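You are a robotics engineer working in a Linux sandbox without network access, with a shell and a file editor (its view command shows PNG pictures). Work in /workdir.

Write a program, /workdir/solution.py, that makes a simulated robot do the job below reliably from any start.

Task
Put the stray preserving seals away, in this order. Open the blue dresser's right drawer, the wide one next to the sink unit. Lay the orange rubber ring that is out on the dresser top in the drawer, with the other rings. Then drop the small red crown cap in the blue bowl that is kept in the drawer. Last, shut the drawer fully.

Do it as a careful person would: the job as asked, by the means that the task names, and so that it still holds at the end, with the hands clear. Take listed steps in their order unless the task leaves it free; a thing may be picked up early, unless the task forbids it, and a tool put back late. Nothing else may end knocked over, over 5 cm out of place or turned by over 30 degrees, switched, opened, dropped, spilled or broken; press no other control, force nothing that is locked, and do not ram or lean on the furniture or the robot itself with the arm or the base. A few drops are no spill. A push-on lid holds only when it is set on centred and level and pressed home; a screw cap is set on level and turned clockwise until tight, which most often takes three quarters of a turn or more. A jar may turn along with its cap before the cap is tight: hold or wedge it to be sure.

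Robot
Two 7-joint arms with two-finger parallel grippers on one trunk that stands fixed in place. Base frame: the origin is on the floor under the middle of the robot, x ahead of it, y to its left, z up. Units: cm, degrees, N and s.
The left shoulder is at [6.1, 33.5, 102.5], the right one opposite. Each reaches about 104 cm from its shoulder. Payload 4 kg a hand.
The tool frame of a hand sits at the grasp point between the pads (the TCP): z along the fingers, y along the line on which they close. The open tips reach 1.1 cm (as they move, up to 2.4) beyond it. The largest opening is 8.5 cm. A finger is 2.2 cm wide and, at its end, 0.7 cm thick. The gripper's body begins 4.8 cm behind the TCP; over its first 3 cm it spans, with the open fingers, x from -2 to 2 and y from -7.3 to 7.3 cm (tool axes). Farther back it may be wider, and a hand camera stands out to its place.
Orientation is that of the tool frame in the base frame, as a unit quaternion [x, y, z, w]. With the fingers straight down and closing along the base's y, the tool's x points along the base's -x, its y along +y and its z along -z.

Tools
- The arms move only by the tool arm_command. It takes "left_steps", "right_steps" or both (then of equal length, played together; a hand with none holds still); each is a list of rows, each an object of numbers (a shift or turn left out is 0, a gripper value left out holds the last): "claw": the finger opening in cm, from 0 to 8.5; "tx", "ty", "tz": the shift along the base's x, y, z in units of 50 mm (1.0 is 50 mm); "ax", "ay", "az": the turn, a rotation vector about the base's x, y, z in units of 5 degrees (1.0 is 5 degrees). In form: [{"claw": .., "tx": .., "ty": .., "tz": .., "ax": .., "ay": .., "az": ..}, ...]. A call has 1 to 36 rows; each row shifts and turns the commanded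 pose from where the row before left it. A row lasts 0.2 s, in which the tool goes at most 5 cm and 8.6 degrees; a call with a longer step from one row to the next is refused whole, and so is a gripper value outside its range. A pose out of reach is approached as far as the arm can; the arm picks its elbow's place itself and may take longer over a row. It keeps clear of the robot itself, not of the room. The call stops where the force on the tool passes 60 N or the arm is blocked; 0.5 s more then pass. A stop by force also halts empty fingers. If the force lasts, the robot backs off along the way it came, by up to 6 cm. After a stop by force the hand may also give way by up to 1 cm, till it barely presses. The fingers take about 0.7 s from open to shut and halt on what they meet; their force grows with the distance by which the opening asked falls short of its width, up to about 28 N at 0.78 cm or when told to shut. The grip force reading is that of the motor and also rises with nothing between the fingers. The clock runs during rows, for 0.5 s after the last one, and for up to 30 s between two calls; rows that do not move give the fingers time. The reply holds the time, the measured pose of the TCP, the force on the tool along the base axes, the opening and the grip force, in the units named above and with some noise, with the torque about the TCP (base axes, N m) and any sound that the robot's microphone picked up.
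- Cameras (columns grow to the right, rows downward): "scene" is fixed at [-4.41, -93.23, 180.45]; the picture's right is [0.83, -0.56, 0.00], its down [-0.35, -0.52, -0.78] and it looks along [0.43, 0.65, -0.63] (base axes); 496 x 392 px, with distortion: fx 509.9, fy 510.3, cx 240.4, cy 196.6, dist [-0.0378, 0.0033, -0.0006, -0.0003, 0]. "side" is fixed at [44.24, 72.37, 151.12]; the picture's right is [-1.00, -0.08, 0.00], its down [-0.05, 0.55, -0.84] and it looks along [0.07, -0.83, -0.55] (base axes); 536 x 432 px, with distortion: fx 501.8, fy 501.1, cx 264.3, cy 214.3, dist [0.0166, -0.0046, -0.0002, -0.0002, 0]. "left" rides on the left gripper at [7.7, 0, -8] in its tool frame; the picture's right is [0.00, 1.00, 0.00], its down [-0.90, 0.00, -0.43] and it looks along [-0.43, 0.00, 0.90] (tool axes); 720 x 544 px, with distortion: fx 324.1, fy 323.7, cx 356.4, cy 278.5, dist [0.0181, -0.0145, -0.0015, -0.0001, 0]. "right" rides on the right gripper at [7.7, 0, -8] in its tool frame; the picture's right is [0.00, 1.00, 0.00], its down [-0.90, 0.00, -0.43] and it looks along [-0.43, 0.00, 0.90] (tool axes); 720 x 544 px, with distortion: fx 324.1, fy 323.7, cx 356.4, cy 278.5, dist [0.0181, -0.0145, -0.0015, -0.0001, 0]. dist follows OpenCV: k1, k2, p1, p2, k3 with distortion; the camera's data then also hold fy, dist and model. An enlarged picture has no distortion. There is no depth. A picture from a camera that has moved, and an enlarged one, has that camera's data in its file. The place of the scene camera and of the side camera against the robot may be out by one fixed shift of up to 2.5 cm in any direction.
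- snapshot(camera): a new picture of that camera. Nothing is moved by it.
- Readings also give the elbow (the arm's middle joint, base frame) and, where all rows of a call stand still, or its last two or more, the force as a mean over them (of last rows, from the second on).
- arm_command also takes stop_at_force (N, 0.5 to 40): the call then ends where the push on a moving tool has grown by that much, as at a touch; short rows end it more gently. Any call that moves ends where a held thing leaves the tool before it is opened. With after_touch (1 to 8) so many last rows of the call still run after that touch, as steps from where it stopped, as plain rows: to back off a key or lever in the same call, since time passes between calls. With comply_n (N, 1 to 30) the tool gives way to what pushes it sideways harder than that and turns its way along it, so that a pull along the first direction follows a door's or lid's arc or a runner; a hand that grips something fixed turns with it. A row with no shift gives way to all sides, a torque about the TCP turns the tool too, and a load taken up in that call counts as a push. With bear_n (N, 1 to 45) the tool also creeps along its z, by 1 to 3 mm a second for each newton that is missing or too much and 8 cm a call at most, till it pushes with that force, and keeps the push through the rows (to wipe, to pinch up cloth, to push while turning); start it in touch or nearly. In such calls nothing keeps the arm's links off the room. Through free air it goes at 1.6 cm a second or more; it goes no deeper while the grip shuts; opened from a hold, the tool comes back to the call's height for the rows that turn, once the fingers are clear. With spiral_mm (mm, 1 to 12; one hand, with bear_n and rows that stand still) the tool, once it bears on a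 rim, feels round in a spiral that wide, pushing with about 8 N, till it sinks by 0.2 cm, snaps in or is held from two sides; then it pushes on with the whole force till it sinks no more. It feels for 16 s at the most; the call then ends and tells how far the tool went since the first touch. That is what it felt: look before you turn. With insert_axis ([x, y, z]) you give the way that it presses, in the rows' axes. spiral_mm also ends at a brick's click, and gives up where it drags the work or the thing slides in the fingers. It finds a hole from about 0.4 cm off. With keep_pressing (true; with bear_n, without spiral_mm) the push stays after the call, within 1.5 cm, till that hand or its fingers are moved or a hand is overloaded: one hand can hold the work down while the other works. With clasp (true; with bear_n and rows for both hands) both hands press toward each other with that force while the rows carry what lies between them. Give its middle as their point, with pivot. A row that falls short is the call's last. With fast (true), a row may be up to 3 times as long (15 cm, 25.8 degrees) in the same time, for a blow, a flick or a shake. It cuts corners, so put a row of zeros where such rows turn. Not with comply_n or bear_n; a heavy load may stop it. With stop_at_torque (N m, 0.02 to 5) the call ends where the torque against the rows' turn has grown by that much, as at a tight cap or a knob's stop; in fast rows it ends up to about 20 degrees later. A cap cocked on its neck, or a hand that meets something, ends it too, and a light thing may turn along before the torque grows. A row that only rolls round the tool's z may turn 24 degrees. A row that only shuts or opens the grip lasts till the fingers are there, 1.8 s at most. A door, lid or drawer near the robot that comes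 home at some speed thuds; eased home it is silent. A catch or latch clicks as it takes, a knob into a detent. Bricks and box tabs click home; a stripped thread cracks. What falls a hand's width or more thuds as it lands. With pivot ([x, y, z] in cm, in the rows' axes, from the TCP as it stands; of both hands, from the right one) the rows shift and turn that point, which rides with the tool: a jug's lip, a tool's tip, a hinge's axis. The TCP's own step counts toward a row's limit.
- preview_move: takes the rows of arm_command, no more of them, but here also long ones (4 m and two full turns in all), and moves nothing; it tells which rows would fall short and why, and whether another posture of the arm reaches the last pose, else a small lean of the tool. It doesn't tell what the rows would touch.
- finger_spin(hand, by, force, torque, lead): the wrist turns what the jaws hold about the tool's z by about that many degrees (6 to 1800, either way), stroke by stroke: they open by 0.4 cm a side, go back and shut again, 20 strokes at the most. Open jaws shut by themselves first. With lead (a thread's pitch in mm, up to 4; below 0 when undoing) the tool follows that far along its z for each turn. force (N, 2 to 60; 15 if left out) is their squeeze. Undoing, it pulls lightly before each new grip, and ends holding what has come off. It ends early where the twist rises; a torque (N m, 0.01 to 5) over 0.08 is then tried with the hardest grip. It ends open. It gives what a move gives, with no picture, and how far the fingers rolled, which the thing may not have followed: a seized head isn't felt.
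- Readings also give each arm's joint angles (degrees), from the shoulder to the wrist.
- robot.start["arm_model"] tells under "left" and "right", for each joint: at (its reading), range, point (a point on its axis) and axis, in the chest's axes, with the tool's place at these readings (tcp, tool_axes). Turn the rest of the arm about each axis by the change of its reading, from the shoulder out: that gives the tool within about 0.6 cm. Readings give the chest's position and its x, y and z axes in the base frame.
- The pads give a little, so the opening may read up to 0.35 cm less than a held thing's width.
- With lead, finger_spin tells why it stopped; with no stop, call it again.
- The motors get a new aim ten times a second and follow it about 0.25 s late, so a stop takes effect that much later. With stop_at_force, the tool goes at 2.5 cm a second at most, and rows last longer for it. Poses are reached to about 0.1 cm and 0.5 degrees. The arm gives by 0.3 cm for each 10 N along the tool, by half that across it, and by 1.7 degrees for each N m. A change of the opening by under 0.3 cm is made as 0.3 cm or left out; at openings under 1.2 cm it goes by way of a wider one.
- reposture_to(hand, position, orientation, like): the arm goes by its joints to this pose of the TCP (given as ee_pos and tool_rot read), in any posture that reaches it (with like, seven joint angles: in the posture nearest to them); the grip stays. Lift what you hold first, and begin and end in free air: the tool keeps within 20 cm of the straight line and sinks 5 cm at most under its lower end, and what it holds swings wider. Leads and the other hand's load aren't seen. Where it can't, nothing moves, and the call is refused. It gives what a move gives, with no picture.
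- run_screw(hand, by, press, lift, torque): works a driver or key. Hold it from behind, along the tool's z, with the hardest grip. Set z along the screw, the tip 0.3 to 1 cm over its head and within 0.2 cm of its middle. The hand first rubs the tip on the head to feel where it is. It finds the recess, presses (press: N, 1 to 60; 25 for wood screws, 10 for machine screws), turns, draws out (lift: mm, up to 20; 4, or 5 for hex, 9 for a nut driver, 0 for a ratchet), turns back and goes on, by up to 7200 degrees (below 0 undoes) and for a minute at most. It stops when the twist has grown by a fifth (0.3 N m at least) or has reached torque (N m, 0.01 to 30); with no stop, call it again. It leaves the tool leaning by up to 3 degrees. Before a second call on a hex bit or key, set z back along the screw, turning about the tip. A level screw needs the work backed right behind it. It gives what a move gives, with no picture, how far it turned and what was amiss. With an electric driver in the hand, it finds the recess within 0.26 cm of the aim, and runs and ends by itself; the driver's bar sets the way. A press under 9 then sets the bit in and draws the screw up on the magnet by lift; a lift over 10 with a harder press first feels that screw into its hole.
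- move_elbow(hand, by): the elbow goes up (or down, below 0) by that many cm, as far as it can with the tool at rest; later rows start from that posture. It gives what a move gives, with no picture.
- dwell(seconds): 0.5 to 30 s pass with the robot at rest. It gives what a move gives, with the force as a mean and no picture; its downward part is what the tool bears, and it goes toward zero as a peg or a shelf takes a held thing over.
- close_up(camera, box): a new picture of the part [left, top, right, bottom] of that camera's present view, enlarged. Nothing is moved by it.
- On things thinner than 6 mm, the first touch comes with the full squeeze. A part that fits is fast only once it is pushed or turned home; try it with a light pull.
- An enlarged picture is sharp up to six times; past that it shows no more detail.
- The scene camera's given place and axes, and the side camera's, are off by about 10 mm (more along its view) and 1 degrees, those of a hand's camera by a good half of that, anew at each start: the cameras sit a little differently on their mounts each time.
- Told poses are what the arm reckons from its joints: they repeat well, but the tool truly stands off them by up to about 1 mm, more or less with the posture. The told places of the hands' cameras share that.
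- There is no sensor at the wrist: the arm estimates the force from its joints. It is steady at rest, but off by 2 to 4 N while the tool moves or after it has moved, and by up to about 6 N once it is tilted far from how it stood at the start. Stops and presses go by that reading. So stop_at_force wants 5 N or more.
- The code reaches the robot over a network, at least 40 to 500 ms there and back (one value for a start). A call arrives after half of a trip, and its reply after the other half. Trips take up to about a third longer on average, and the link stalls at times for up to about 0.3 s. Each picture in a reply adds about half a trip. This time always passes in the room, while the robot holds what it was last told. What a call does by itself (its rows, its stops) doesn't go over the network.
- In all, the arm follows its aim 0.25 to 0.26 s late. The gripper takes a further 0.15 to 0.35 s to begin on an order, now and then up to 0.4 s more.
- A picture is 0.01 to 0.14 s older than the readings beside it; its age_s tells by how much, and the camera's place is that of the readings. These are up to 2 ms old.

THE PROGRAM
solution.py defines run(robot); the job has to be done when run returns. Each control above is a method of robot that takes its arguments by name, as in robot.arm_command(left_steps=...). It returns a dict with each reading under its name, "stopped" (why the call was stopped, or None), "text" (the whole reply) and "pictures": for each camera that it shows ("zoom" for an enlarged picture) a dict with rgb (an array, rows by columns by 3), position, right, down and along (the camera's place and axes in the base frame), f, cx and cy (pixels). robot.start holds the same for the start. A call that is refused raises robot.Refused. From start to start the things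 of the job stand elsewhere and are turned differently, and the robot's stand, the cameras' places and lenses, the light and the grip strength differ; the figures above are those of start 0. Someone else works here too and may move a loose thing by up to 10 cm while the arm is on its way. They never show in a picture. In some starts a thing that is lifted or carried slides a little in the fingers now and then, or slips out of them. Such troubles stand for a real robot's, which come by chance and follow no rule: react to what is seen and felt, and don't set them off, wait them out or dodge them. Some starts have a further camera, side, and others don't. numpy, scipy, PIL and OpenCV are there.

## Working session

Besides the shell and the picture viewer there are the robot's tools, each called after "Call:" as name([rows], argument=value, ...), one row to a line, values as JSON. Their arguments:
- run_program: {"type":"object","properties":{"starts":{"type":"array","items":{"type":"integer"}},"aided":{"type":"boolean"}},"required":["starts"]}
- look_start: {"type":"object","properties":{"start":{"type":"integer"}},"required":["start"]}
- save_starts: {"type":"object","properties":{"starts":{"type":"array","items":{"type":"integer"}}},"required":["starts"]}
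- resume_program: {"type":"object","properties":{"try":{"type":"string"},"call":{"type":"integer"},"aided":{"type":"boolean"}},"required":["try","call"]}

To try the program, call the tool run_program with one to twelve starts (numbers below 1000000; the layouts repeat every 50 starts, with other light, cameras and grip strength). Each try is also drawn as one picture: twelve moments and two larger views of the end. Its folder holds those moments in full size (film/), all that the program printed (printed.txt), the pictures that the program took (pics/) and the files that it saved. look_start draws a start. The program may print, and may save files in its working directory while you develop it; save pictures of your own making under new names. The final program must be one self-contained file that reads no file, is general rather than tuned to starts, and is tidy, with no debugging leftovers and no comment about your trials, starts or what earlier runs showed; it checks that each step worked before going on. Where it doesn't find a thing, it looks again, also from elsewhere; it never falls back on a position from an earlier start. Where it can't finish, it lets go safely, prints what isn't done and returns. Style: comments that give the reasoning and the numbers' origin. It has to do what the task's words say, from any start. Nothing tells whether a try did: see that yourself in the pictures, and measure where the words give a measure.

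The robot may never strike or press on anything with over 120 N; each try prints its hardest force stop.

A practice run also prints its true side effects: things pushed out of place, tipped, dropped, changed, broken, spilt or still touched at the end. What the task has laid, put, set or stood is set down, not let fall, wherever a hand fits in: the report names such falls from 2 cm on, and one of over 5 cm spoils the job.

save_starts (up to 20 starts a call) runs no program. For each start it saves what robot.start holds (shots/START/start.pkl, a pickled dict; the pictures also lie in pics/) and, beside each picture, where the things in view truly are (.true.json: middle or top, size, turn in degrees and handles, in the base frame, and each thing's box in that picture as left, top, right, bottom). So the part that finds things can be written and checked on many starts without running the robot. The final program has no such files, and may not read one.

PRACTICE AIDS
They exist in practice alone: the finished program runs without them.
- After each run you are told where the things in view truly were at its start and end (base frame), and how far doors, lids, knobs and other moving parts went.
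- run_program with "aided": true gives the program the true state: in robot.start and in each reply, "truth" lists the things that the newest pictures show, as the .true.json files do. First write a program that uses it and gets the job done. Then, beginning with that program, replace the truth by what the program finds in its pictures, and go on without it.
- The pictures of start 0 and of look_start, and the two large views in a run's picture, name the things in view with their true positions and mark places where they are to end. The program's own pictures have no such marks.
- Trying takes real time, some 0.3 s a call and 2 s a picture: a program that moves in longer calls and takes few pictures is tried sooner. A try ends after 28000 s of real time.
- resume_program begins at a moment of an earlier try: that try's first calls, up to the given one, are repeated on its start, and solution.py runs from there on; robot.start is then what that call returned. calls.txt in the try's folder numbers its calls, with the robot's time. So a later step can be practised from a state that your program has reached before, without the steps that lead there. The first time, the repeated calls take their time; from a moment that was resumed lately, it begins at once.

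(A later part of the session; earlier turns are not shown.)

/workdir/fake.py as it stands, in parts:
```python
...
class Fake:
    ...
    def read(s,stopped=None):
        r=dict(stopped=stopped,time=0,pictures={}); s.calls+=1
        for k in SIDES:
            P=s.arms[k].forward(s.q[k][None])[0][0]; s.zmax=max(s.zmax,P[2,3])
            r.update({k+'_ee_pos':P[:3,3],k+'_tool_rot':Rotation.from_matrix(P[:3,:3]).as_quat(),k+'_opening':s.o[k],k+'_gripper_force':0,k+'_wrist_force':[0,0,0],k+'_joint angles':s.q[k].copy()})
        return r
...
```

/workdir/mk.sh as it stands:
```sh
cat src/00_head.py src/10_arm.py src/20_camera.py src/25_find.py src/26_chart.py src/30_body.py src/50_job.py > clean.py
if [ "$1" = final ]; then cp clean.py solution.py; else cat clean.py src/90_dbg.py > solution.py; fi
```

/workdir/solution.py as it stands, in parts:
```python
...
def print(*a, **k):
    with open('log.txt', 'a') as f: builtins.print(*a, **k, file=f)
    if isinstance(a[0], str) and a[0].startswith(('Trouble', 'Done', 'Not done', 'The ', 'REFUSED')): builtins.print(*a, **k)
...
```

```bash
cd /workdir && sed -n 300,640p src/50_job.py; cat src/90_dbg.py
```

```text
            raise Trouble(f"the drawer stopped {dresser.drawn:.1f} cm short of shut")

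    # -- picking up and carrying ---------------------------------------------

    def pinch_pose(self, thing, centre, wall, lean, heading):
        """The pose that holds a thing on a surface; a ring by its left (1) or right (-1) wall.

        The lowest finger corners then stand on the surface. A leaning pad meets a flat
        thing only with a triangle at that corner, whose middle is put on the thing.
        """
        sin, cos = np.sin(np.radians(lean)), np.cos(np.radians(lean))
        middle = HALF_HEIGHT * (cos / sin - sin / cos) / 2 if lean else FINGER_HALF
        tip = centre + turn([0, 0, heading]) @ [FINGER_HALF * cos - middle, wall * thing.radius,
                                                FINGER_HALF * sin]
        return self.dresser.tip_pose(tip, self.dresser.hand_axes(lean, heading), thing.width)

    def grasps(self, thing, centre, others, leans):
        """[(cost, pose, (wall, lean, heading))], dearer where a finger would meet something."""
        tree, grasps = cKDTree(np.vstack([others, [99, 99]])), []
        fingers = [(x, s * (y + FINGER_THICK) / 2, tip_length(thing.width)) for x, s, y
                   in itertools.product((-0.8, 0, 0.8), (-1, 1), (thing.width + 1, thing.opening))]
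        for style in itertools.product((-1, 1) if thing.radius else (0,), leans,
                                       HEADINGS + (-60, 60, -80, 80)):
            pose = self.pinch_pose(thing, centre, *style)
            feet = self.dresser.to_local(transform(pose, fingers))
            room = tree.query(feet[:, :2])[0].min()
            cost = style[1] / 28 + abs(style[2]) / 45 + 8 * shortfall(room, 1.0)
            if centre[2] == TOP_Z and feet[:, 0].max() < TOP_EDGE_X + 1:
                cost += 3  # no surface to feel there
            grasps.append((cost, pose, style))
        return grasps

    def carry_poses(self, grasp, centre, goal):
        """Hover, grasp, hover, and on to a pose over the goal.

        From the top, the thing first comes in line with the goal and only then passes
        the front edge, so that it is never over the room's floor.
        """
        hover = shifted(grasp, -HOVER * grasp[:3, 2])
        height = CARRY + (TOP_Z if centre[2] == TOP_Z else BOWL_RIM_Z)
        over = at_height(goal, height)
        inside = min(centre[0], STAGE_X) - self.dresser.to_local(over[:3, 3])[0]
        inside = max(inside, 0) * (centre[2] == TOP_Z)
        in_line = make_pose(grasp[:3, :3], over[:3, 3] + inside * self.dresser.inward)
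        return [hover, grasp, hover, at_height(in_line, height), over]

    def aim(self, thing, side, centre, tolerance):
        """A thing's centre as the hand's camera sees it now."""
        found = [c for c in find(thing, self.view(side), self.dresser, centre[2])
                 if gap_between(c, centre) < tolerance]
        if not found:
            raise Trouble(f"{thing.name} no longer lies where it was seen")
        return min(found, key=lambda c: gap_between(c, centre))

    def pick_up(self, thing, centre, rated):
        """Take a thing by the best of the rated ways, and carry it over its goal."""
        body = self.body
        way = body.begin(rated, thing.opening, thing.name)
        side, grasp = way.side, way.poses[1]
        near = self.aim(thing, side, centre, 1.5)
        grasp = shifted(grasp, self.dresser.frame[:3, :3] @ (near - centre))
        # The tips come forward as they shut, so they feel the surface from farther on.
        longer = (tip_length(thing.width) - tip_length(thing.opening)) * grasp[:3, 2]
        body.go(side, shifted(grasp, longer + 1.0 * UP), speed=6)
        self.aim(thing, side, near, 0.7)
        touched = body.feel(side, -1.7 * UP)
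        high = (body.pose(side)[:3, 3] - grasp[:3, 3] - longer)[2]
        if high > 0.35:
            raise Trouble(f"a finger came down on something beside {thing.name}")
        body.go(side, shifted(grasp, (high * touched + 0.05) * UP))
        width = body.grip(side, 0)
        self.held = side, thing, [body.pose(side)]
        # The pads give, so the opening may read 0.35 cm less than the thing's width.
        if abs(width - thing.width) > 0.45:
            raise Trouble(f"the fingers shut to {width:.1f} cm, not on {thing.name}")
        self.carry(shifted(body.pose(side), 1.5 * UP), 5)
        self.carry(way.poses[2], 6)
        for pose in way.poses[3:5]:
            self.carry(pose, 10)
        return way

    def holds(self):
        return self.body.opening(self.held[0]) > 0.15

    def check_hold(self):
        if not self.holds():
            raise Trouble(f"{self.held[1].name} slipped out of the fingers")

    def carry(self, pose, speed):
        side, _, passed = self.held
        try:
            self.body.go(side, pose, speed)
        finally:
            self.check_hold()  # a slip also stops the move, and is then the truer reason
        passed.append(pose)

    def let_go(self, delivered=False):
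        """Open just enough to be free of the thing, without touching what lies beside it."""
        side, thing, _ = self.held
        self.body.grip(side, thing.width + 1.4)
        self.held = None
        if delivered:
            self.delivered.add(thing)

    def put_back(self):
        """Take a held thing back the way it came; if that is barred, lower it where it is."""
        side, _, passed = self.held
        try:
            for pose in passed[::-1]:
                if self.holds():
                    self.body.go(side, pose, speed=6)
        except Trouble:
            if self.holds():
                self.body.feel(side, (FLOOR_Z - self.body.tips(side)[2]) * UP)
        self.let_go()

    def make_safe(self):
        """After trouble: let go of what is held, and get the hands clear."""
        if self.held:
            self.put_back()
        if self.dresser:
            for side in SIDES:
                if on_rail(self.body.opening(side)):
                    self.body.grip(side, RAIL_OPENING)
                self.body.withdraw(side)

    def laying_ways(self, thing, centre, others, spots, leans):
        """Ways to set a thing down at one of the spots. It keeps its lean, and so stays level."""
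        ways = []
        for cost, grasp, (wall, lean, heading) in self.grasps(thing, centre, others, leans):
            for (spot, price), swing in itertools.product(spots, (0, -30, 30)):
                laid = self.pinch_pose(thing, spot, wall, lean, heading + swing)
                away = shifted(laid, 12 * UP if spot[2] < TOP_Z else -HOVER * laid[:3, 2])
                poses = self.carry_poses(grasp, centre, laid) + [laid, away]
                total = cost + price + abs(swing) / 60
                ways += [Way(side, poses, None, total, spot) for side in SIDES]
        return self.body.rank(ways, thing.opening)

    def move(self, thing, centre, rated):
        """Pick a thing up and set it down, by the best of the laying ways; returns its centre."""
        body = self.body
        way = self.pick_up(thing, centre, rated)
        side, spot, (over, laid, away) = way.side, way.note, way.poses[4:]
        # It may have slid in the fingers, so its place in them is measured.
        lifted = spot + (over - laid)[2, 3] * UP
        for held in find(thing, self.view(side), self.dresser, lifted[2]):
            if gap_between(held, lifted) < 1.5:
                laid = shifted(laid, self.dresser.frame[:3, :3] @ (lifted - held))
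        self.carry(shifted(laid, 1.5 * UP), 8)
        body.feel(side, -2.2 * UP)
        self.check_hold()
        if body.pose(side)[2, 3] > laid[2, 3] + 0.7:
            raise Trouble(f"{thing.name} met something before it was down")
        body.shift(side, 0.1 * UP)
        self.let_go(delivered=spot[2] == FLOOR_Z)
        body.shift(side, 2 * UP)
        body.go(side, away)
        return self.aim(thing, side, spot, 2.5)

    def within_reach(self, thing, centre, others, ways_from):
        """Returns a thing's centre and the rated ways from there to its place.

        Far back or far aside, the hand may have no grasp that also serves in the drawer.
        The thing is then first brought to the front of the top, to be taken anew.
        """
        direct = ways_from(centre, others)
        easy = least_cost(direct) < 7  # a way with room all round costs 2 to 5
        if easy or centre[2] < TOP_Z or (direct and centre[0] < STAGE_X + 3):
            return centre, direct
        spots = [np.array([STAGE_X, y, TOP_Z]) for y in range(-15, 26, 10)]
        room = thing.radius + thing.opening / 2
        stages = [(spot, least_cost(ways_from(spot, others))) for spot in spots
                  if all(gap_between(spot, other) > room for other in others)]
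        stages = [(spot, cost) for spot, cost in stages if cost < least_cost(direct)]
        staged = self.laying_ways(thing, centre, others, stages, ALL_LEANS)
        if least_cost(staged) - 2 >= least_cost(direct):  # less what any second grasp costs
            return centre, direct
        centre = self.move(thing, centre, staged)
        return centre, ways_from(centre, others)

    # -- the ring and the cap ------------------------------------------------

    def ring_ways(self, centre, others):
        return self.laying_ways(RING, centre, others, self.spots, (0, 10, 20, 30))

    def lay_ring(self, _attempt):
        centre, others = self.search(RING)
        if centre is None:
            raise Trouble("the ring was not seen")
        if centre[2] == FLOOR_Z and RING in self.delivered:
            return
        centre, rated = self.within_reach(RING, centre, others, self.ring_ways)
        if centre[2] == FLOOR_Z and not rated:
            print("The ring slipped into the drawer, out of reach; it is left where it lies.")
            return
        self.move(RING, centre, rated)

    def drop_pose(self, lean, heading, depth, passing):
        """The pose with the finger tips `depth` cm inside the bowl's near rim, and low.

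        The fingers' axis lies `passing` cm over the rim, which curves in beside them by
        a fifth of the depth.
        """
        sin, cos = np.sin(np.radians(lean)), np.cos(np.radians(lean))
        tip = self.bowl + turn([0, 0, heading]) @ [depth - BOWL_RADIUS, 0, 0]
        tip[2] = max(BOWL_RIM_Z + (passing - 0.8 * depth * cos) / sin,
                     BOWL_FLOOR_Z + 0.5 + CAP_STANDS_OUT * sin)
        return self.dresser.tip_pose(tip, self.dresser.hand_axes(lean, heading), CAP.width)

    def plain_drops(self):
        """[(price, heading, pose outside, pose to let go)]: the best few for each heading.

        The bowl stands at or under the top's edge, so the hand reaches in aslant; if need
        be only over the bowl's near slope, from which the cap slides in.
        """
        dresser, drops = self.dresser, []
        space = Space(None, dresser, [], hand_balls(CAP.opening, False))
        for heading in HEADINGS + (-60, 60):
            options = []
            for lean, depth in itertools.product((30, 45, 58, 65, 71), (BOWL_RADIUS, 4.5, 3, 2)):
                low = self.drop_pose(lean, heading, depth, CAP_STANDS_OUT + 0.3)
                gap = space.hand_gap(low[None], dresser.drawn)[0]
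                if gap > 0.3 and (lean > 30 or depth > 3):
                    options.append(((BOWL_RADIUS - depth) / 1.5 + (lean - 30) / 25, gap, low))
            options.sort(key=lambda entry: entry[0] + tightness(entry[1]))
            drops += [(price, heading, shifted(low, -9 * low[:3, 2]), low)
                      for price, _, low in options[:4]]
        return drops

    def skimming_drops(self):
        """The same for a cap that is flush with the fingers' lower flank.

        These reach a bowl whose middle is up to 11.5 cm under the top. The hand starts low
        and a little steeper, so that the cap clears the frame and the wrist the drawer.
        """
        dresser, drops = self.dresser, []
        start = [TOP_EDGE_X - 1.2, self.bowl[1], FRAME_UNDER_Z - 2.7]
        for lean, depth, over_rim in itertools.product((68, 71, 73, 74.5), (2, 1.5), (0.7, 0.3)):
            outside = dresser.tip_pose(start, dresser.hand_axes(lean - 4, 0), CAP.width)
            low = self.drop_pose(lean, 0, depth, FINGER_HALF + over_rim)
            drops.append((5 - depth + tightness(over_rim), 0, outside, low))
        return drops

    def cap_ways(self, centre, others):
        """Ways to take the cap to the bowl. An upright hand can also take it off-centre."""
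        plain = self.grasps(CAP, centre, others, ALL_LEANS)
        flush = [(cost, shifted(grasp, (FINGER_HALF - CAP_RADIUS) * grasp[:3, 0]), style)
                 for cost, grasp, style in self.grasps(CAP, centre, others, (0,))]
        ways = []
        for (cost, grasp, (_, _, heading)), (price, end_heading, outside, low) in itertools.chain(
                itertools.product(plain, self.plain_drops()),
                itertools.product(flush, self.skimming_drops())):
            if abs(end_heading - heading) <= 45:
                poses = self.carry_poses(grasp, centre, shifted(outside, -2 * self.dresser.inward))
                total = cost + price + abs(end_heading - heading) / 60
                ways += [Way(side, poses + [outside, low], None, total) for side in SIDES]
        return self.body.rank(ways, CAP.opening)

    def look_for_bowl(self, attempt):
        """Look from above again, and then under the top, with the camera below the hand."""
        self.bowl = find_bowl(self.look_in_drawer(attempt), self.dresser)
        if self.bowl is None:
            target = [3, (-12, 0, 12)[attempt % 3], BOWL_RIM_Z]
            side = self.face(target, 35, 0, 25, "the bowl", roll=0)
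            self.bowl = find_shaded_bowl(self.view(side), self.dresser)
        if self.bowl is None:
            raise Trouble("the blue bowl was not seen")

    def drop_cap(self, attempt):
        body, dresser = self.body, self.dresser
        if self.bowl is None:
            self.look_for_bowl(attempt)
        centre, others = self.search(CAP)
        if centre is self.bowl:  # it has been seen in the bowl
            return
        if centre is None:
            # Far under the top the bowl's inside is black. That the cap lies nowhere else
            # is then all that can be seen of the drop.
            if CAP not in self.delivered:
                raise Trouble("the cap was not seen")
            print("The cap was let go inside the bowl's rim, and is out of sight since.")
            return
        way = self.pick_up(CAP, *self.within_reach(CAP, centre, others, self.cap_ways))
        side, (outside, low) = way.side, way.poses[5:]
        self.carry(outside, 10)
        # The bowl is checked once more from close by, unless the top hides it from there.
        view = self.view(side)
        if not dresser.hides(np.r_[self.bowl[:2], BOWL_RIM_Z], view.position):
            bowl = find_bowl(view, dresser)
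            if bowl is None or gap_between(bowl, self.bowl) > 1.2:
                self.bowl = bowl
                raise Trouble("the bowl no longer stands where it was seen")
        body.feel_to(side, low, force=10, speed=2)
        self.check_hold()
        if gap_between(body.pose(side)[:3, 3], low[:3, 3]) > 0.4:
            raise Trouble("the hand met something on its way to the bowl")
        self.let_go(delivered=True)
        body.go(side, outside, speed=4)
        if not cap_in_bowl(self.view(side), dresser, self.bowl):
            raise Trouble("the cap was not seen in the bowl")

    def attempt(self, step):
        """Try a step till it works, and return whether it did."""
        for attempt in range(TRIES):
            self.body.variety = max(attempt - 1, 0)
            try:
                step(attempt)
                return True
            except (Trouble, self.robot.Refused) as trouble:
                print(f"Trouble: {trouble}.")
            try:
                self.make_safe()
            except (Trouble, self.robot.Refused) as trouble:
                print(f"Trouble in getting clear: {trouble}.")
        return False


def run(robot):
    job = Job(robot)
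    steps = [("find the dresser", job.find_dresser),
             ("open the drawer", job.open_drawer),
             ("lay the ring in the drawer", job.lay_ring),
             ("drop the cap in the bowl", job.drop_cap),
             ("shut the drawer", job.shut_drawer)]
    for k, (_, step) in enumerate(steps):
        if not job.attempt(step):
            print("Not done: " + ", ".join(name for name, _ in steps[k:]) + ".")
            return
    print("Done: the ring and the cap are put away and the drawer is shut.")


import builtins, pickle, functools, time
def print(*a, **k):
    with open('log.txt', 'a') as f: builtins.print(*a, **k, file=f)
    if isinstance(a[0], str) and a[0].startswith(('Trouble', 'Done', 'Not done', 'The ', 'REFUSED')): builtins.print(*a, **k)
R = lambda x, n=2: None if x is None else np.round(x, n).tolist()
def dbg(body, side, extra):
    r = body.reading
    t = body.tips(side) if body.dresser else 0
    F = np.array(r[side + '_wrist_force']) @ body.dresser.frame[:3, :3] if body.dresser else 0
    sound = [v for k, v in r.items() if 'sound' in k or 'heard' in k]
    gap = ''
    if body.dresser:
        sp = body.space(side, body.opening(side), body.joints(OTHER[side]), False); q = body.joints(side)[None]
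        g = sp.link_gap(q, body.dresser.drawn)[0]
        gap = 'links %.1f' % g
        if g < 1: print('NEAR links %.1f' % g, r['time'])
    print(f"  t{r['time']:.0f} {side[0]} tip", R(t), 'F', R(F, 1), 'o', r[side + '_opening'], r[side + '_gripper_force'],
          'q', np.round(body.joints(side)).astype(int).tolist(), gap, extra or '', (r['stopped'] or '')[:160], sound or '')
def after(owner, name, hook):
    old = owner[name] if isinstance(owner, dict) else getattr(owner, name)
    def new(*a, **k):
        out = old(*a, **k); hook(out, *a, **k); return out
    if isinstance(owner, dict): owner[name] = new
    else: setattr(owner, name, new)
after(Body, 'send', lambda out, b, side, rows, **o: dbg(b, side, o))
def _hop(out, b, side, posture, splits=2):
    e = np.abs(posture - b.joints(side)).max()
    dbg(b, side, 'hop err %.1f' % e)
    if splits < 2: print('REFUSED hop', R(posture, 0))
    if e > 8: print('HOPERR', R(e), R(posture, 0), R(b.joints(side), 0))
after(Body, 'hop', _hop)
PATHS = []
after(Body, 'travel', lambda out, b, side, path: PATHS.append('%s%d:%.0f+%.0f' % (side[0], len(path), np.linalg.norm(path[-1] - path[0]), detour(path))))
def style(b, pose):
    z = pose[:3, 2] @ b.dresser.frame[:3, :3]
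    return int(round(np.degrees(np.arccos(-z[2])))), int(round(np.degrees(np.arctan2(z[1], z[0] + 1e-6))))
def _begin(way, b, rated, opening, what):
    print('PLAN', what, way.side, R(next(c for c, w, q in rated if w is way)), 'best', R(rated[0][0]), style(b, way.poses[0]), style(b, way.poses[-1]),
          R(b.dresser.to_local(way.poses[-1][:3, 3]), 0), np.round(b.joints(way.side)).astype(int).tolist(), ' '.join(PATHS)); PATHS.clear()
after(Body, 'begin', _begin)
DUMPS = [0]
def _view(self, side, picture=None):
    if picture is None: picture = self.robot.snapshot(camera=side)["pictures"][side]
    DUMPS[0] += 1; d = self.dresser
    print('VIEW', DUMPS[0], side)
    pickle.dump(dict(side=side, picture=picture, pose=self.body.pose(side), opening=self.body.opening(side), error=self.errors[side],
                     place=d and d.place.copy(), drawn=d and d.drawn), open('view%02d.pkl' % DUMPS[0], 'wb'))
    return _old_view(self, side, picture)
_old_view = Job.view; Job.view = _view
after(Job, 'find_dresser', lambda o, j, a: print('DRESSER', R(j.dresser.place), {k: R(e) for k, e in j.errors.items()}))
after(Job, 'pull_rail', lambda o, j: print('RAIL', R(j.dresser.place)))
after(Job, 'survey_drawer', lambda o, j, v: print('SURVEY', R(j.dresser.drawn), len(j.kept_rings), 'bowl', R(j.bowl), [R(s[:2], 1) for s, _ in j.spots]))
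after(Job, 'search', lambda o, j, t: print('FOUND', t.name, R(o[0]), 'view', DUMPS[0]))
after(Job, 'aim', lambda o, j, *a: print('AIM', R(o), 'view', DUMPS[0]))
after(Job, 'push_front', lambda o, j, u: print('PUSHED', R(j.dresser.drawn)))
after(Body, 'feel_to', lambda o, b, side, *a, **k: print('FEEL', o, R(b.tips(side))))
after(Body, 'grip', lambda o, b, side, w: w == 0 and o > 0.1 and print('GRIP', o))
after(globals(), 'find_drawn', lambda o, *a: print('DRAWN', R(o), 'view', DUMPS[0]))
after(globals(), 'find_bowl', lambda o, *a: print('BOWL', R(o), 'view', DUMPS[0]))
after(globals(), 'cap_in_bowl', lambda o, *a: print('INBOWL', o, 'view', DUMPS[0]))

import os
def _inject(out, j, a):
    INJECT(j)
after(Job, 'find_dresser_anew', lambda o, j, a: print('ANEW', R(j.dresser.place), {k: R(e) for k, e in j.errors.items()}))
after(globals(), 'find_shaded_bowl', lambda o, *a: print('SHADED', R(o), 'view', DUMPS[0]))
```

```bash
cd /workdir && for d in runs/025_*; do echo "== $d"; grep -E "FOUND the cap|AIM|Trouble|PLAN the cap" $d/log.txt | awk '/FOUND the cap/{f=1} f' | cut -c1-140; done
```

```text
== runs/025_start187
FOUND the cap [26.99, 3.92, 89.0] view 13
PLAN the cap left 4.77 best 4.77 (50, 0) (58, 0) [0.0, -13.0, 79.0] [-15, 58, -60, 83, 106, 48, -82] r2:1+0 l2:102+0
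AIM [27.57, 3.97, 89.0] view 14
AIM [27.76, 4.05, 89.0] view 15
== runs/025_start2091
FOUND the cap [23.04, 5.7, 89.0] view 9
PLAN the cap left 4.23 best 4.23 (40, 0) (58, 0) [-3.0, -14.0, 79.0] [-36, 35, -30, 96, 72, 36, -84] r2:0+0 l2:122+0
Trouble: the cap no longer lies where it was seen.
FOUND the cap [21.95, 11.77, 89.0] view 11
PLAN the cap left 3.83 best 3.83 (40, 0) (58, 0) [-3.0, -14.0, 79.0] [-43, 31, -30, 103, 74, 30, -83] r2:0+0 l2:76+0
AIM [22.17, 11.85, 89.0] view 12
AIM [22.38, 11.87, 89.0] view 13
== runs/025_start2110
FOUND the cap [10.77, 11.62, 89.0] view 13
PLAN the cap right 3.93 best 3.93 (30, 0) (58, -30) [-2.0, -14.0, 79.0] [11, 61, -57, 48, 71, 69, -55] l2:1+0 r2:95+0
Trouble: the cap no longer lies where it was seen.
FOUND the cap [4.87, 4.22, 89.0] view 15
PLAN the cap right 3.64 best 3.64 (20, 0) (58, -30) [-2.0, -14.0, 79.0] [0, 60, -69, 56, 69, 78, -51] l2:1+0 r2:115+-0
AIM [5.15, 4.09, 89.0] view 16
AIM [5.3, 4.09, 89.0] view 17
== runs/025_start2116
FOUND the cap [18.67, 6.47, 89.0] view 13
PLAN the cap left 4.77 best 4.77 (40, 0) (45, 0) [-1.0, -17.0, 79.0] [6, 43, -43, 88, 79, 47, -85] r2:1+0 l2:67+0
AIM [18.97, 6.42, 89.0] view 14
AIM [19.07, 6.42, 89.0] view 15
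== runs/025_start2123
FOUND the cap [25.57, 16.07, 89.0] view 9
PLAN the cap left 3.22 best 3.22 (50, 0) (45, -15) [-5.0, -16.0, 78.0] [14, 45, -28, 86, 92, 38, -99] r2:2+0 l2:68+0
AIM [25.61, 16.08, 89.0] view 10
AIM [25.81, 16.05, 89.0] view 11
== runs/025_start2127
FOUND the cap [13.06, 14.04, 89.0] view 13
PLAN the cap right 4.62 best 4.62 (40, 0) (45, 0) [-2.0, -15.0, 79.0] [12, 60, -53, 57, 82, 61, -69] l2:1+0 r2:106+0
AIM [13.02, 13.87, 89.0] view 14
Trouble: the cap no longer lies where it was seen.
FOUND the cap [19.25, 21.97, 89.0] view 16
PLAN the cap right 5.43 best 5.43 (57, 0) (45, 0) [-2.0, -15.0, 79.0] [25, 66, -39, 51, 98, 52, -87] l2:1+0 r2:100+0
AIM [19.1, 21.79, 89.0] view 17
AIM [19.17, 21.82, 89.0] view 18
== runs/025_start2136
FOUND the cap [4.4, 0.07, 89.0] view 13
PLAN the cap left 3.74 best 3.74 (40, -15) (58, -15) [-3.0, -17.0, 79.0] [0, 56, -60, 74, -96, -51, 119] r2:0+0 l2:81+0
Trouble: the cap no longer lies where it was seen.
FOUND the cap [2.12, -7.18, 89.0] view 15
PLAN the cap left 3.61 best 3.61 (40, -15) (58, -15) [-3.0, -17.0, 79.0] [11, 55, -54, 70, -99, -52, 115] r2:1+0 l2:80+0
AIM [2.37, -7.28, 89.0] view 16
AIM [2.45, -7.28, 89.0] view 17
== runs/025_start2137
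FOUND the cap [27.52, 4.07, 89.0] view 13
PLAN the cap left 5.16 best 5.16 (50, 0) (58, 0) [1.0, -13.0, 79.0] [-15, 59, -61, 82, 106, 48, -81] r2:1+0 l2:104+0
Trouble: the cap no longer lies where it was seen.
FOUND the cap [22.4, 9.22, 89.0] view 15
PLAN the cap left 5.2 best 5.2 (40, 0) (58, 0) [1.0, -13.0, 79.0] [-21, 51, -57, 82, 81, 44, -62] r2:165+0 l2:151+0
AIM [22.75, 9.5, 89.0] view 16
AIM [22.85, 9.56, 89.0] view 17
== runs/025_start2141
FOUND the cap [23.3, 5.81, 89.0] view 9
PLAN the cap left 4.23 best 4.23 (40, 0) (58, 0) [-2.0, -14.0, 79.0] [-36, 35, -30, 96, 73, 36, -85] r2:0+0 l2:123+0
Trouble: the cap no longer lies where it was seen.
FOUND the cap [18.09, 2.55, 89.0] view 11
PLAN the cap left 3.71 best 3.71 (40, 0) (58, 0) [-2.0, -14.0, 79.0] [-33, 34, -34, 100, 76, 42, -94] r2:0+0 l2:68+0
AIM [18.16, 2.55, 89.0] view 12
AIM [18.46, 2.55, 89.0] view 13
== runs/025_start2143
FOUND the cap [4.43, 6.21, 89.0] view 13
PLAN the cap left 4.74 best 4.64 (50, -15) (58, -15) [-1.0, -17.0, 79.0] [54, 35, 20, 104, 61, 40, -116] r2:0+0 l2:71+0
AIM [4.62, 6.37, 89.0] view 14
AIM [4.67, 6.36, 89.0] view 15
== runs/025_start2251
FOUND the cap [21.95, 14.62, 89.0] view 9
PLAN the cap left 13.79 best 13.79 (40, 0) (40, 0) [1.0, -15.0, 95.0] [-71, 39, -58, 106, 88, 40, -83] r2:0+0 l3:158+3
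AIM [22.32, 14.77, 89.0] view 10
Trouble: the cap no longer lies where it was seen.
FOUND the cap [15.09, 8.4, 89.0] view 12
PLAN the cap left 12.59 best 12.59 (30, 0) (30, 0) [2.0, -15.0, 96.0] [-44, 25, -27, 103, 44, 33, -57] r2:0+0 l2:78+0
AIM [15.42, 8.47, 89.0] view 13
AIM [15.5, 8.47, 89.0] view 14
AIM [4.92, -15.15, 89.0] view 16
PLAN the cap left 10.5 best 10.5 (0, 0) (68, 0) [0.0, -14.0, 80.0] [-29, 62, -80, 54, 62, 98, -70] r2:0+0 l2:99+0
AIM [5.15, -15.08, 89.0] view 17
AIM [5.15, -15.11, 89.0] view 18
Trouble: the cap slipped out of the fingers.
FOUND the cap [5.13, -13.37, 89.0] view 19
PLAN the cap left 11.23 best 11.23 (0, 0) (68, 0) [0.0, -14.0, 80.0] [-32, 62, -80, 57, 62, 98, -70] r2:0+0 l2:129+0
AIM [5.6, -13.43, 89.0] view 20
AIM [5.57, -13.41, 89.0] view 21
== runs/025_start2398
FOUND the cap [18.22, 5.27, 89.0] view 15
PLAN the cap left 35.87 best 35.87 (30, 0) (30, 0) [2.0, -5.0, 96.0] [23, 66, 103, 98, -82, 74, 36] r2:268+0 l2:162+0
AIM [18.72, 5.25, 89.0] view 16
AIM [18.87, 5.4, 89.0] view 17
AIM [4.92, -4.88, 89.0] view 19
PLAN the cap left 33.34 best 33.34 (0, 0) (73, 0) [4.0, -16.0, 80.0] [22, 58, 88, 74, -59, 97, 8] r2:1+0 l2:56+0
AIM [5.0, -4.91, 89.0] view 20
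AIM [5.15, -4.88, 89.0] view 21
Trouble: the cap was not seen in the bowl.
FOUND the cap None view 29
```

```bash
cd /workdir && ls runs/025_start2110; cat runs/025_start2110/printed.txt; grep -n "NEAR" -B4 -A4 runs/025_start187/log.txt | cut -c1-200
```

```text
calls.txt
film
film.png
log.txt
pics
printed.txt
solution.py
view01.pkl
view02.pkl
view03.pkl
view04.pkl
view05.pkl
view06.pkl
view07.pkl
view08.pkl
view09.pkl
view10.pkl
view11.pkl
view12.pkl
view13.pkl
view14.pkl
view15.pkl
view16.pkl
view17.pkl
view18.pkl
view19.pkl
view20.pkl
Trouble: the cap no longer lies where it was seen.
Done: the ring and the cap are put away and the drawer is shut.
3-DRESSER [59.68, 15.85, 0.05] {'left': [-0.68, 0.67, -0.23, -0.04, -0.12, -0.11], 'right': [0.28, 0.05, 0.06, -0.26, 0.04, -0.1]}
4-  t8 r tip [-15.15, -42.68, 110.77] F [-0.5, 0.1, -1.1] o 8.52 0.1 q [31, 8, 18, 86, 6, 83, 127] links 9.8 hop err 3.0  
5-  t10 r tip [-23.44, -65.05, 114.64] F [0.4, 0.7, -2.1] o 8.52 0.1 q [28, -3, 48, 89, 9, 88, 120] links 8.7 hop err 1.4  
6-  t12 r tip [-41.79, -77.81, 112.9] F [-1.3, -0.2, -1.0] o 8.52 0.0 q [24, -14, 76, 91, 13, 92, 112] links 10.0 hop err 1.1  
7:NEAR links -0.2 13.6
8-  t14 l tip [-24.1, 13.34, 113.77] F [2.1, 0.3, 0.2] o 3.19 0.1 q [-95, -19, -72, 86, -18, 100, -159] links -0.2   
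9-  t16 l tip [-16.85, 25.29, 112.49] F [-0.5, 0.9, -1.1] o 3.19 0.1 q [-94, 22, -62, 93, -28, 82, -138] links 12.3 hop err 3.9  
10-  t19 l tip [-10.94, 33.43, 96.39] F [-1.6, 1.6, -2.7] o 3.19 0.1 q [-87, 59, -42, 99, -43, 68, -111] links 17.9 hop err 3.1  
11-  t21 l tip [-12.22, 20.94, 71.84] F [-2.3, 2.7, -2.8] o 3.19 0.1 q [-84, 99, -30, 106, -53, 51, -89] links 11.0 hop err 1.1  
```

```bash
cd /workdir && rm -rf src_v4 && cp -r src src_v4 && sh mk.sh final && cmp clean.py solution.py && wc -l solution.py && grep -nE "pickle|open\(|truth|builtins|import os|\.pkl|log\.txt" solution.py; python -c "import ast,sys; ast.parse(open('solution.py').read()); print('ok')"; grep -n "print(" solution.py; awk 'length>100' solution.py | wc -l
```

```text
1672 solution.py
ok
1537:            print("The ring slipped into the drawer, out of reach; it is left where it lies.")
1624:            print("The cap was let go inside the bowl's rim, and is out of sight since.")
1653:                print(f"Trouble: {trouble}.")
1657:                print(f"Trouble in getting clear: {trouble}.")
1670:            print("Not done: " + ", ".join(name for name, _ in steps[k:]) + ".")
1672:    print("Done: the ring and the cap are put away and the drawer is shut.")
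0
```

Call:
run_program(starts=[3000,3001,3002,3003,3004,3005,3006,3007,3008,3009,3010,3011], aided=false)

```text
start 3000: the program ran to its end; ended at 277 s after 132 calls; force stops 0; side effects: none; picture: runs/026_start3000/film.png
truly, at the start (base frame, cm): dresser right drawer middle [79.5, -9.1, 75.0], slid to 0.0 (shut 0.0, open 32.2); rubber jar ring middle [87.3, 8.8, 89.3], turned 66.0 degrees; red crown cap middle [77.6, -2.7, 89.3], turned -135.0 degrees
truly, at the end (base frame, cm): dresser right drawer middle [79.5, -9.1, 75.0], slid to -0.0 (shut 0.0, open 32.2); rubber jar ring middle [77.0, 8.3, 73.9], turned 75.0 degrees; red crown cap middle [89.1, -24.2, 74.3], turned -150.0 degrees
truly, parts that move: dresser right drawer slides from 0 (shut) to 322 (open) mm: 0 at the start, 0 to 309 on the way, -0 at the end; dresser right door turns from 0 (shut) to 95 (open) degrees: 0 at the start, 0 to 0 on the way, -0 at the end; descaler spray trigger turns from 0 (shut) to 22 (open) degrees: -0 at the start, -0 to -0 on the way, -0 at the end; dresser left drawer slides from 0 (shut) to 322 (open) mm: 0 at the start, 0 to 0 on the way, 0 at the end; glass cleaner trigger turns from 0 (shut) to 22 (open) degrees: -0 at the start, -0 to -0 on the way, -0 at the end; sink drawer slides from 0 (shut) to 334 (open) mm: 0 at the start, 0 to 0 on the way, 0 at the end; bike cleaner trigger turns from 0 (shut) to 22 (open) degrees: -0 at the start, -0 to -0 on the way, -0 at the end
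Done: the ring and the cap are put away and the drawer is shut.

start 3001: the program ran to its end; ended at 340 s after 147 calls; force stops 0; side effects: none; picture: runs/026_start3001/film.png
truly, at the start (base frame, cm): dresser right drawer middle [62.7, 56.9, 75.0], slid to 0.0 (shut 0.0, open 32.2); rubber jar ring middle [44.1, 59.7, 89.3], turned 160.0 degrees; red crown cap middle [57.3, 72.6, 89.3], turned -7.0 degrees; descaler spray middle [38.4, 88.8, 100.0], turned -135.0 degrees; sponge middle [22.3, 88.8, 90.6]; dresser upper right door middle [61.2, 56.3, 150.9], turned to 0.0 degrees (shut 0.0, open 95.0)
truly, at the end (base frame, cm): dresser right drawer middle [62.7, 56.9, 75.0], slid to -0.0 (shut 0.0, open 32.2); rubber jar ring middle [49.3, 64.4, 73.9], turned -154.0 degrees; red crown cap middle [82.8, 57.3, 74.3], turned -95.0 degrees; kernel bowl middle [83.0, 58.0, 75.7], turned -118.0 degrees; descaler spray trigger middle [36.3, 91.0, 106.2], turned to -0.0 degrees (shut 0.0, open 22.0); sponge middle [22.3, 88.8, 90.6]; descaler spray middle [38.4, 88.8, 100.0], turned -135.0 degrees
truly, parts that move: dresser right drawer slides from 0 (shut) to 322 (open) mm: 0 at the start, 0 to 232.4 on the way, -0 at the end; dresser upper right door turns from 0 (shut) to 95 (open) degrees: 0 at the start, 0 to 0 on the way, 0 at the end; dresser right door turns from 0 (shut) to 95 (open) degrees: 0 at the start, 0 to 0 on the way, -0 at the end; glass cleaner trigger turns from 0 (shut) to 22 (open) degrees: -0 at the start, -0 to -0 on the way, -0 at the end; descaler spray trigger turns from 0 (shut) to 22 (open) degrees: -0 at the start, -0 to -0 on the way, -0 at the end; dresser left drawer slides from 0 (shut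) to 322 (open) mm: 0 at the start, 0 to 0 on the way, 0 at the end; sink drawer slides from 0 (shut) to 334 (open) mm: 0 at the start, 0 to 0 on the way, 0 at the end; bike cleaner trigger turns from 0 (shut) to 22 (open) degrees: -0 at the start, -0 to -0 on the way, -0 at the end
Trouble: the cap no longer lies where it was seen.
Done: the ring and the cap are put away and the drawer is shut.

start 3002: the program ran to its end; ended at 257 s after 133 calls; force stops 0; side effects: none; picture: runs/026_start3002/film.png
truly, at the start (base frame, cm): dresser right drawer middle [89.5, 0.8, 75.0], slid to 0.0 (shut 0.0, open 32.2); rubber jar ring middle [93.6, 24.0, 89.3], turned 122.0 degrees; red crown cap middle [93.0, 0.6, 89.3], turned 155.0 degrees
truly, at the end (base frame, cm): dresser right drawer middle [89.5, 0.8, 75.0], slid to -0.0 (shut 0.0, open 32.2); rubber jar ring middle [86.6, 17.3, 73.9], turned 164.0 degrees; red crown cap middle [98.5, -12.5, 74.3], turned 153.0 degrees
truly, parts that move: dresser right drawer slides from 0 (shut) to 322 (open) mm: 0 at the start, 0 to 309.7 on the way, -0 at the end; dresser right door turns from 0 (shut) to 95 (open) degrees: 0 at the start, 0 to 0 on the way, -0 at the end; descaler spray trigger turns from 0 (shut) to 22 (open) degrees: -0 at the start, -0 to -0 on the way, -0 at the end; pegs drawer slides from 0 (shut) to 130 (open) mm: 0 at the start, 0 to 0 on the way, 0 at the end; labels drawer slides from 0 (shut) to 130 (open) mm: 0 at the start, 0 to 0 on the way, 0 at the end; dresser left drawer slides from 0 (shut) to 322 (open) mm: 0 at the start, 0 to 0 on the way, 0 at the end; glass cleaner trigger turns from 0 (shut) to 22 (open) degrees: -0 at the start, -0 to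 -0 on the way, -0 at the end; sink drawer slides from 0 (shut) to 334 (open) mm: 0 at the start, 0 to 0 on the way, 0 at the end
Done: the ring and the cap are put away and the drawer is shut.

start 3003: the program ran to its end; ended at 325 s after 121 calls; force stops 0; side effects: none; picture: runs/026_start3003/film.png
truly, at the start (base frame, cm): dresser right drawer middle [78.1, -20.3, 75.0], slid to 0.0 (shut 0.0, open 32.2); rubber jar ring middle [83.1, -9.3, 89.3], turned 11.0 degrees; red crown cap middle [69.6, -13.7, 89.3], turned 25.0 degrees; glass cleaner trigger middle [60.5, -52.5, 101.6], turned to -0.0 degrees (shut 0.0, open 22.0); bike cleaner trigger middle [53.0, -62.7, 109.6], turned to -0.0 degrees (shut 0.0, open 22.0); glass cleaner middle [62.2, -55.0, 96.1], turned -145.0 degrees
truly, at the end (base frame, cm): dresser right drawer middle [78.1, -20.3, 75.0], slid to -0.0 (shut 0.0, open 32.2); rubber jar ring middle [77.8, -30.3, 73.9], turned 16.0 degrees; red crown cap middle [79.3, -42.5, 74.3], turned 8.0 degrees; kernel bowl middle [79.5, -43.2, 75.7], turned -128.0 degrees
truly, parts that move: dresser right drawer slides from 0 (shut) to 322 (open) mm: 0 at the start, 0 to 309.5 on the way, -0 at the end; glass cleaner trigger turns from 0 (shut) to 22 (open) degrees: -0 at the start, -0 to -0 on the way, -0 at the end; bike cleaner trigger turns from 0 (shut) to 22 (open) degrees: -0 at the start, -0 to -0 on the way, -0 at the end; sink drawer slides from 0 (shut) to 334 (open) mm: 0 at the start, 0 to 0 on the way, 0 at the end; dresser right door turns from 0 (shut) to 95 (open) degrees: 0 at the start, 0 to 0 on the way, -0 at the end; dresser upper right door turns from 0 (shut) to 95 (open) degrees: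 0 at the start, 0 to 0 on the way, 0 at the end; descaler spray trigger turns from 0 (shut) to 22 (open) degrees: -0 at the start, -0 to -0 on the way, -0 at the end; pegs drawer slides from 0 (shut) to 130 (open) mm: 0 at the start, 0 to 0 on the way, 0 at the end
Done: the ring and the cap are put away and the drawer is shut.

start 3004: the program ran to its end; ended at 229 s after 105 calls; force stops 0; side effects: none; picture: runs/026_start3004/film.png
truly, at the start (base frame, cm): dresser right drawer middle [74.5, -14.2, 75.0], slid to 0.0 (shut 0.0, open 32.2); rubber jar ring middle [67.8, 21.7, 89.3], turned 167.0 degrees; red crown cap middle [64.9, -10.0, 89.3], turned -155.0 degrees; descaler spray middle [80.0, 25.6, 100.0], turned 180.0 degrees; descaler spray trigger middle [80.0, 28.7, 106.2], turned to -0.0 degrees (shut 0.0, open 22.0); sponge middle [68.6, 37.0, 90.6]
truly, at the end (base frame, cm): dresser right drawer middle [74.5, -14.2, 75.0], slid to -0.0 (shut 0.0, open 32.2); rubber jar ring middle [72.1, 3.1, 73.9], turned 167.0 degrees; red crown cap middle [90.3, -30.3, 74.3], turned -150.0 degrees
truly, parts that move: dresser right drawer slides from 0 (shut) to 322 (open) mm: 0 at the start, 0 to 308.3 on the way, -0 at the end; descaler spray trigger turns from 0 (shut) to 22 (open) degrees: -0 at the start, -0 to -0 on the way, -0 at the end; glass cleaner trigger turns from 0 (shut) to 22 (open) degrees: -0 at the start, -0 to -0 on the way, -0 at the end; dresser right door turns from 0 (shut) to 95 (open) degrees: 0 at the start, 0 to 0 on the way, 0 at the end; dresser upper left door turns from 0 (shut) to 95 (open) degrees: 0 at the start, 0 to 0 on the way, 0 at the end; dresser upper right door turns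 from 0 (shut) to 95 (open) degrees: 0 at the start, 0 to 0 on the way, 0 at the end; dresser left drawer slides from 0 (shut) to 322 (open) mm: 0 at the start, 0 to 0 on the way, 0 at the end; sink drawer slides from 0 (shut) to 334 (open) mm: 0 at the start, 0 to 0 on the way, 0 at the end
Done: the ring and the cap are put away and the drawer is shut.

start 3005: the program ran to its end; ended at 239 s after 103 calls; force stops 0; side effects: none; picture: runs/026_start3005/film.png
truly, at the start (base frame, cm): dresser right drawer middle [79.5, -9.2, 75.0], slid to 0.0 (shut 0.0, open 32.2); rubber jar ring middle [71.3, 20.3, 89.3], turned -134.0 degrees; red crown cap middle [78.1, 2.3, 89.3], turned -152.0 degrees; sponge middle [73.6, 42.0, 90.6]
truly, at the end (base frame, cm): dresser right drawer middle [79.5, -9.2, 75.0], slid to -0.0 (shut 0.0, open 32.2); rubber jar ring middle [77.1, 8.7, 73.9], turned -134.0 degrees; red crown cap middle [94.9, -25.1, 74.3], turned -150.0 degrees
truly, parts that move: dresser right drawer slides from 0 (shut) to 322 (open) mm: 0 at the start, 0 to 310.5 on the way, -0 at the end; descaler spray trigger turns from 0 (shut) to 22 (open) degrees: -0 at the start, -0 to -0 on the way, -0 at the end; dresser right door turns from 0 (shut) to 95 (open) degrees: 0 at the start, 0 to 0 on the way, -0 at the end; glass cleaner trigger turns from 0 (shut) to 22 (open) degrees: -0 at the start, -0 to -0 on the way, -0 at the end; dresser upper left door turns from 0 (shut) to 95 (open) degrees: 0 at the start, 0 to 0 on the way, 0 at the end; dresser upper right door turns from 0 (shut) to 95 (open) degrees: 0 at the start, 0 to 0 on the way, 0 at the end; dresser left drawer slides from 0 (shut) to 322 (open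) mm: 0 at the start, 0 to 0 on the way, 0 at the end; sink drawer slides from 0 (shut) to 334 (open) mm: 0 at the start, 0 to 0 on the way, 0 at the end
Done: the ring and the cap are put away and the drawer is shut.

start 3006: the program ran to its end; ended at 251 s after 118 calls; force stops 0; side effects: none; picture: runs/026_start3006/film.png
truly, at the start (base frame, cm): dresser right drawer middle [84.5, -24.2, 75.0], slid to 0.0 (shut 0.0, open 32.2); rubber jar ring middle [77.7, -9.6, 89.3], turned 36.0 degrees; red crown cap middle [96.7, -10.8, 89.3], turned 50.0 degrees; sponge middle [78.6, 27.0, 90.6]; descaler spray trigger middle [90.0, 18.7, 106.2], turned to -0.0 degrees (shut 0.0, open 22.0); descaler spray middle [90.0, 15.6, 100.0], turned 180.0 degrees
truly, at the end (base frame, cm): dresser right drawer middle [84.5, -24.2, 75.0], slid to -0.0 (shut 0.0, open 32.2); rubber jar ring middle [82.6, -6.3, 73.9], turned 43.0 degrees; red crown cap middle [96.8, -40.8, 74.3], turned 17.0 degrees
truly, parts that move: dresser right drawer slides from 0 (shut) to 322 (open) mm: 0 at the start, 0 to 307.7 on the way, -0 at the end; descaler spray trigger turns from 0 (shut) to 22 (open) degrees: -0 at the start, -0 to -0 on the way, -0 at the end; pegs drawer slides from 0 (shut) to 130 (open) mm: 0 at the start, 0 to 0 on the way, 0 at the end; labels drawer slides from 0 (shut) to 130 (open) mm: 0 at the start, 0 to 0 on the way, 0 at the end; dresser upper right door turns from 0 (shut) to 95 (open) degrees: 0 at the start, 0 to 0 on the way, 0 at the end; dresser right door turns from 0 (shut) to 95 (open) degrees: 0 at the start, 0 to 0 on the way, -0 at the end; glass cleaner trigger turns from 0 (shut) to 22 (open) degrees: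 -0 at the start, -0 to -0 on the way, -0 at the end; sink drawer slides from 0 (shut) to 334 (open) mm: 0 at the start, 0 to 0 on the way, 0 at the end
Done: the ring and the cap are put away and the drawer is shut.

start 3007: the program ran to its end; ended at 251 s after 100 calls; force stops 0; side effects: none; picture: runs/026_start3007/film.png
truly, at the start (base frame, cm): dresser right drawer middle [79.5, -4.2, 75.0], slid to 0.0 (shut 0.0, open 32.2); rubber jar ring middle [68.7, 2.4, 89.3], turned -8.0 degrees; red crown cap middle [81.5, 5.7, 89.3], turned 58.0 degrees; glass cleaner trigger middle [89.8, -39.4, 101.6], turned to -0.0 degrees (shut 0.0, open 22.0)
truly, at the end (base frame, cm): dresser right drawer middle [79.5, -4.2, 75.0], slid to -0.0 (shut 0.0, open 32.2); rubber jar ring middle [76.5, 12.4, 73.9], turned -5.0 degrees; red crown cap middle [93.1, -18.8, 74.3], turned 62.0 degrees
truly, parts that move: dresser right drawer slides from 0 (shut) to 322 (open) mm: 0 at the start, 0 to 307.6 on the way, -0 at the end; glass cleaner trigger turns from 0 (shut) to 22 (open) degrees: -0 at the start, -0 to -0 on the way, -0 at the end; dresser right door turns from 0 (shut) to 95 (open) degrees: 0 at the start, 0 to 0 on the way, -0 at the end; descaler spray trigger turns from 0 (shut) to 22 (open) degrees: -0 at the start, -0 to -0 on the way, -0 at the end; pegs drawer slides from 0 (shut) to 130 (open) mm: 0 at the start, 0 to 0 on the way, 0 at the end; sink drawer slides from 0 (shut) to 334 (open) mm: 0 at the start, 0 to 0 on the way, 0 at the end
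Done: the ring and the cap are put away and the drawer is shut.

start 3008: the program ran to its end; ended at 216 s after 107 calls; force stops 0; side effects: none; picture: runs/026_start3008/film.png
truly, at the start (base frame, cm): dresser right drawer middle [84.5, 0.8, 75.0], slid to 0.0 (shut 0.0, open 32.2); rubber jar ring middle [73.9, 25.3, 89.3], turned 89.0 degrees; red crown cap middle [82.2, 8.9, 89.3], turned -153.0 degrees
truly, at the end (base frame, cm): dresser right drawer middle [84.5, 0.8, 75.0], slid to -0.0 (shut 0.0, open 32.2); rubber jar ring middle [81.9, 18.9, 73.9], turned 102.0 degrees; red crown cap middle [96.6, -12.2, 74.3], turned -153.0 degrees; kernel bowl middle [97.5, -12.5, 75.7], turned 73.0 degrees
truly, parts that move: dresser right drawer slides from 0 (shut) to 322 (open) mm: 0 at the start, 0 to 308.4 on the way, -0 at the end; dresser right door turns from 0 (shut) to 95 (open) degrees: 0 at the start, 0 to 0 on the way, -0 at the end; descaler spray trigger turns from 0 (shut) to 22 (open) degrees: -0 at the start, -0 to -0 on the way, -0 at the end; pegs drawer slides from 0 (shut) to 130 (open) mm: 0 at the start, 0 to 0 on the way, 0 at the end; dresser left drawer slides from 0 (shut) to 322 (open) mm: 0 at the start, 0 to 0 on the way, 0 at the end; glass cleaner trigger turns from 0 (shut) to 22 (open) degrees: -0 at the start, -0 to -0 on the way, -0 at the end
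Done: the ring and the cap are put away and the drawer is shut.

start 3009: the program ran to its end; ended at 272 s after 124 calls; force stops 0; side effects: none; picture: runs/026_start3009/film.png
truly, at the start (base frame, cm): dresser right drawer middle [84.5, -4.2, 75.0], slid to 0.0 (shut 0.0, open 32.2); rubber jar ring middle [90.6, 3.4, 89.3], turned -174.0 degrees; red crown cap middle [72.2, 23.1, 89.3], turned 70.0 degrees
truly, at the end (base frame, cm): dresser right drawer middle [84.5, -4.2, 75.0], slid to -0.0 (shut 0.0, open 32.2); rubber jar ring middle [81.8, 12.8, 73.9], turned -167.0 degrees; red crown cap middle [104.1, -19.0, 74.3], turned 67.0 degrees
truly, parts that move: dresser right drawer slides from 0 (shut) to 322 (open) mm: 0 at the start, 0 to 310.2 on the way, -0 at the end; dresser right door turns from 0 (shut) to 95 (open) degrees: 0 at the start, 0 to 0 on the way, -0 at the end; descaler spray trigger turns from 0 (shut) to 22 (open) degrees: -0 at the start, -0 to -0 on the way, -0 at the end; dresser upper right door turns from 0 (shut) to 95 (open) degrees: 0 at the start, 0 to 0 on the way, 0 at the end; dresser left drawer slides from 0 (shut) to 322 (open) mm: 0 at the start, 0 to 0 on the way, 0 at the end; sink drawer slides from 0 (shut) to 334 (open) mm: 0 at the start, 0 to 0 on the way, 0 at the end
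Done: the ring and the cap are put away and the drawer is shut.

start 3010: the program ran to its end; ended at 250 s after 120 calls; force stops 0; side effects: none; picture: runs/026_start3010/film.png
truly, at the start (base frame, cm): dresser right drawer middle [84.5, -14.2, 75.0], slid to 0.0 (shut 0.0, open 32.2); rubber jar ring middle [95.0, 9.0, 89.3], turned 102.0 degrees; red crown cap middle [80.6, -2.5, 89.3], turned -46.0 degrees
truly, at the end (base frame, cm): dresser right drawer middle [84.5, -14.2, 75.0], slid to -0.0 (shut 0.0, open 32.2); rubber jar ring middle [80.9, 1.2, 73.9], turned 134.0 degrees; red crown cap middle [99.7, -28.9, 74.3], turned -42.0 degrees
truly, parts that move: dresser right drawer slides from 0 (shut) to 322 (open) mm: 0 at the start, 0 to 310.3 on the way, -0 at the end; descaler spray trigger turns from 0 (shut) to 22 (open) degrees: -0 at the start, -0 to -0 on the way, -0 at the end; dresser left drawer slides from 0 (shut) to 322 (open) mm: 0 at the start, 0 to 0 on the way, 0 at the end; dresser right door turns from 0 (shut) to 95 (open) degrees: 0 at the start, 0 to 0 on the way, -0 at the end; dresser upper right door turns from 0 (shut) to 95 (open) degrees: 0 at the start, 0 to 0 on the way, 0 at the end; pegs drawer slides from 0 (shut) to 130 (open) mm: 0 at the start, 0 to 0 on the way, 0 at the end; labels drawer slides from 0 (shut) to 130 (open) mm: 0 at the start, 0 to 0 on the way, 0 at the end; glass cleaner trigger turns from 0 (shut) to 22 (open) degrees: -0 at the start, -0 to -0 on the way, -0 at the end
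Done: the ring and the cap are put away and the drawer is shut.

start 3011: the program ran to its end; ended at 282 s after 121 calls; force stops 0; side effects: none; picture: runs/026_start3011/film.png
truly, at the start (base frame, cm): dresser right drawer middle [89.5, -4.2, 75.0], slid to 0.0 (shut 0.0, open 32.2); rubber jar ring middle [82.1, 25.4, 89.3], turned -83.0 degrees; red crown cap middle [94.8, 13.1, 89.3], turned 86.0 degrees
truly, at the end (base frame, cm): dresser right drawer middle [89.5, -4.2, 75.0], slid to -0.0 (shut 0.0, open 32.2); rubber jar ring middle [87.4, 13.6, 73.9], turned -75.0 degrees; red crown cap middle [100.9, -19.4, 74.3], turned 84.0 degrees; kernel bowl middle [101.4, -19.4, 75.7], turned -166.0 degrees
truly, parts that move: dresser right drawer slides from 0 (shut) to 322 (open) mm: 0 at the start, 0 to 309 on the way, -0 at the end; dresser right door turns from 0 (shut) to 95 (open) degrees: 0 at the start, 0 to 0 on the way, -0 at the end; descaler spray trigger turns from 0 (shut) to 22 (open) degrees: -0 at the start, -0 to -0 on the way, -0 at the end; dresser upper left door turns from 0 (shut) to 95 (open) degrees: 0 at the start, 0 to 0 on the way, 0 at the end; pegs drawer slides from 0 (shut) to 130 (open) mm: 0 at the start, 0 to 0 on the way, 0 at the end; dresser left drawer slides from 0 (shut) to 322 (open) mm: 0 at the start, 0 to 0 on the way, 0 at the end; glass cleaner trigger turns from 0 (shut) to 22 (open) degrees: -0 at the start, -0 to -0 on the way, -0 at the end
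Done: the ring and the cap are put away and the drawer is shut.
```

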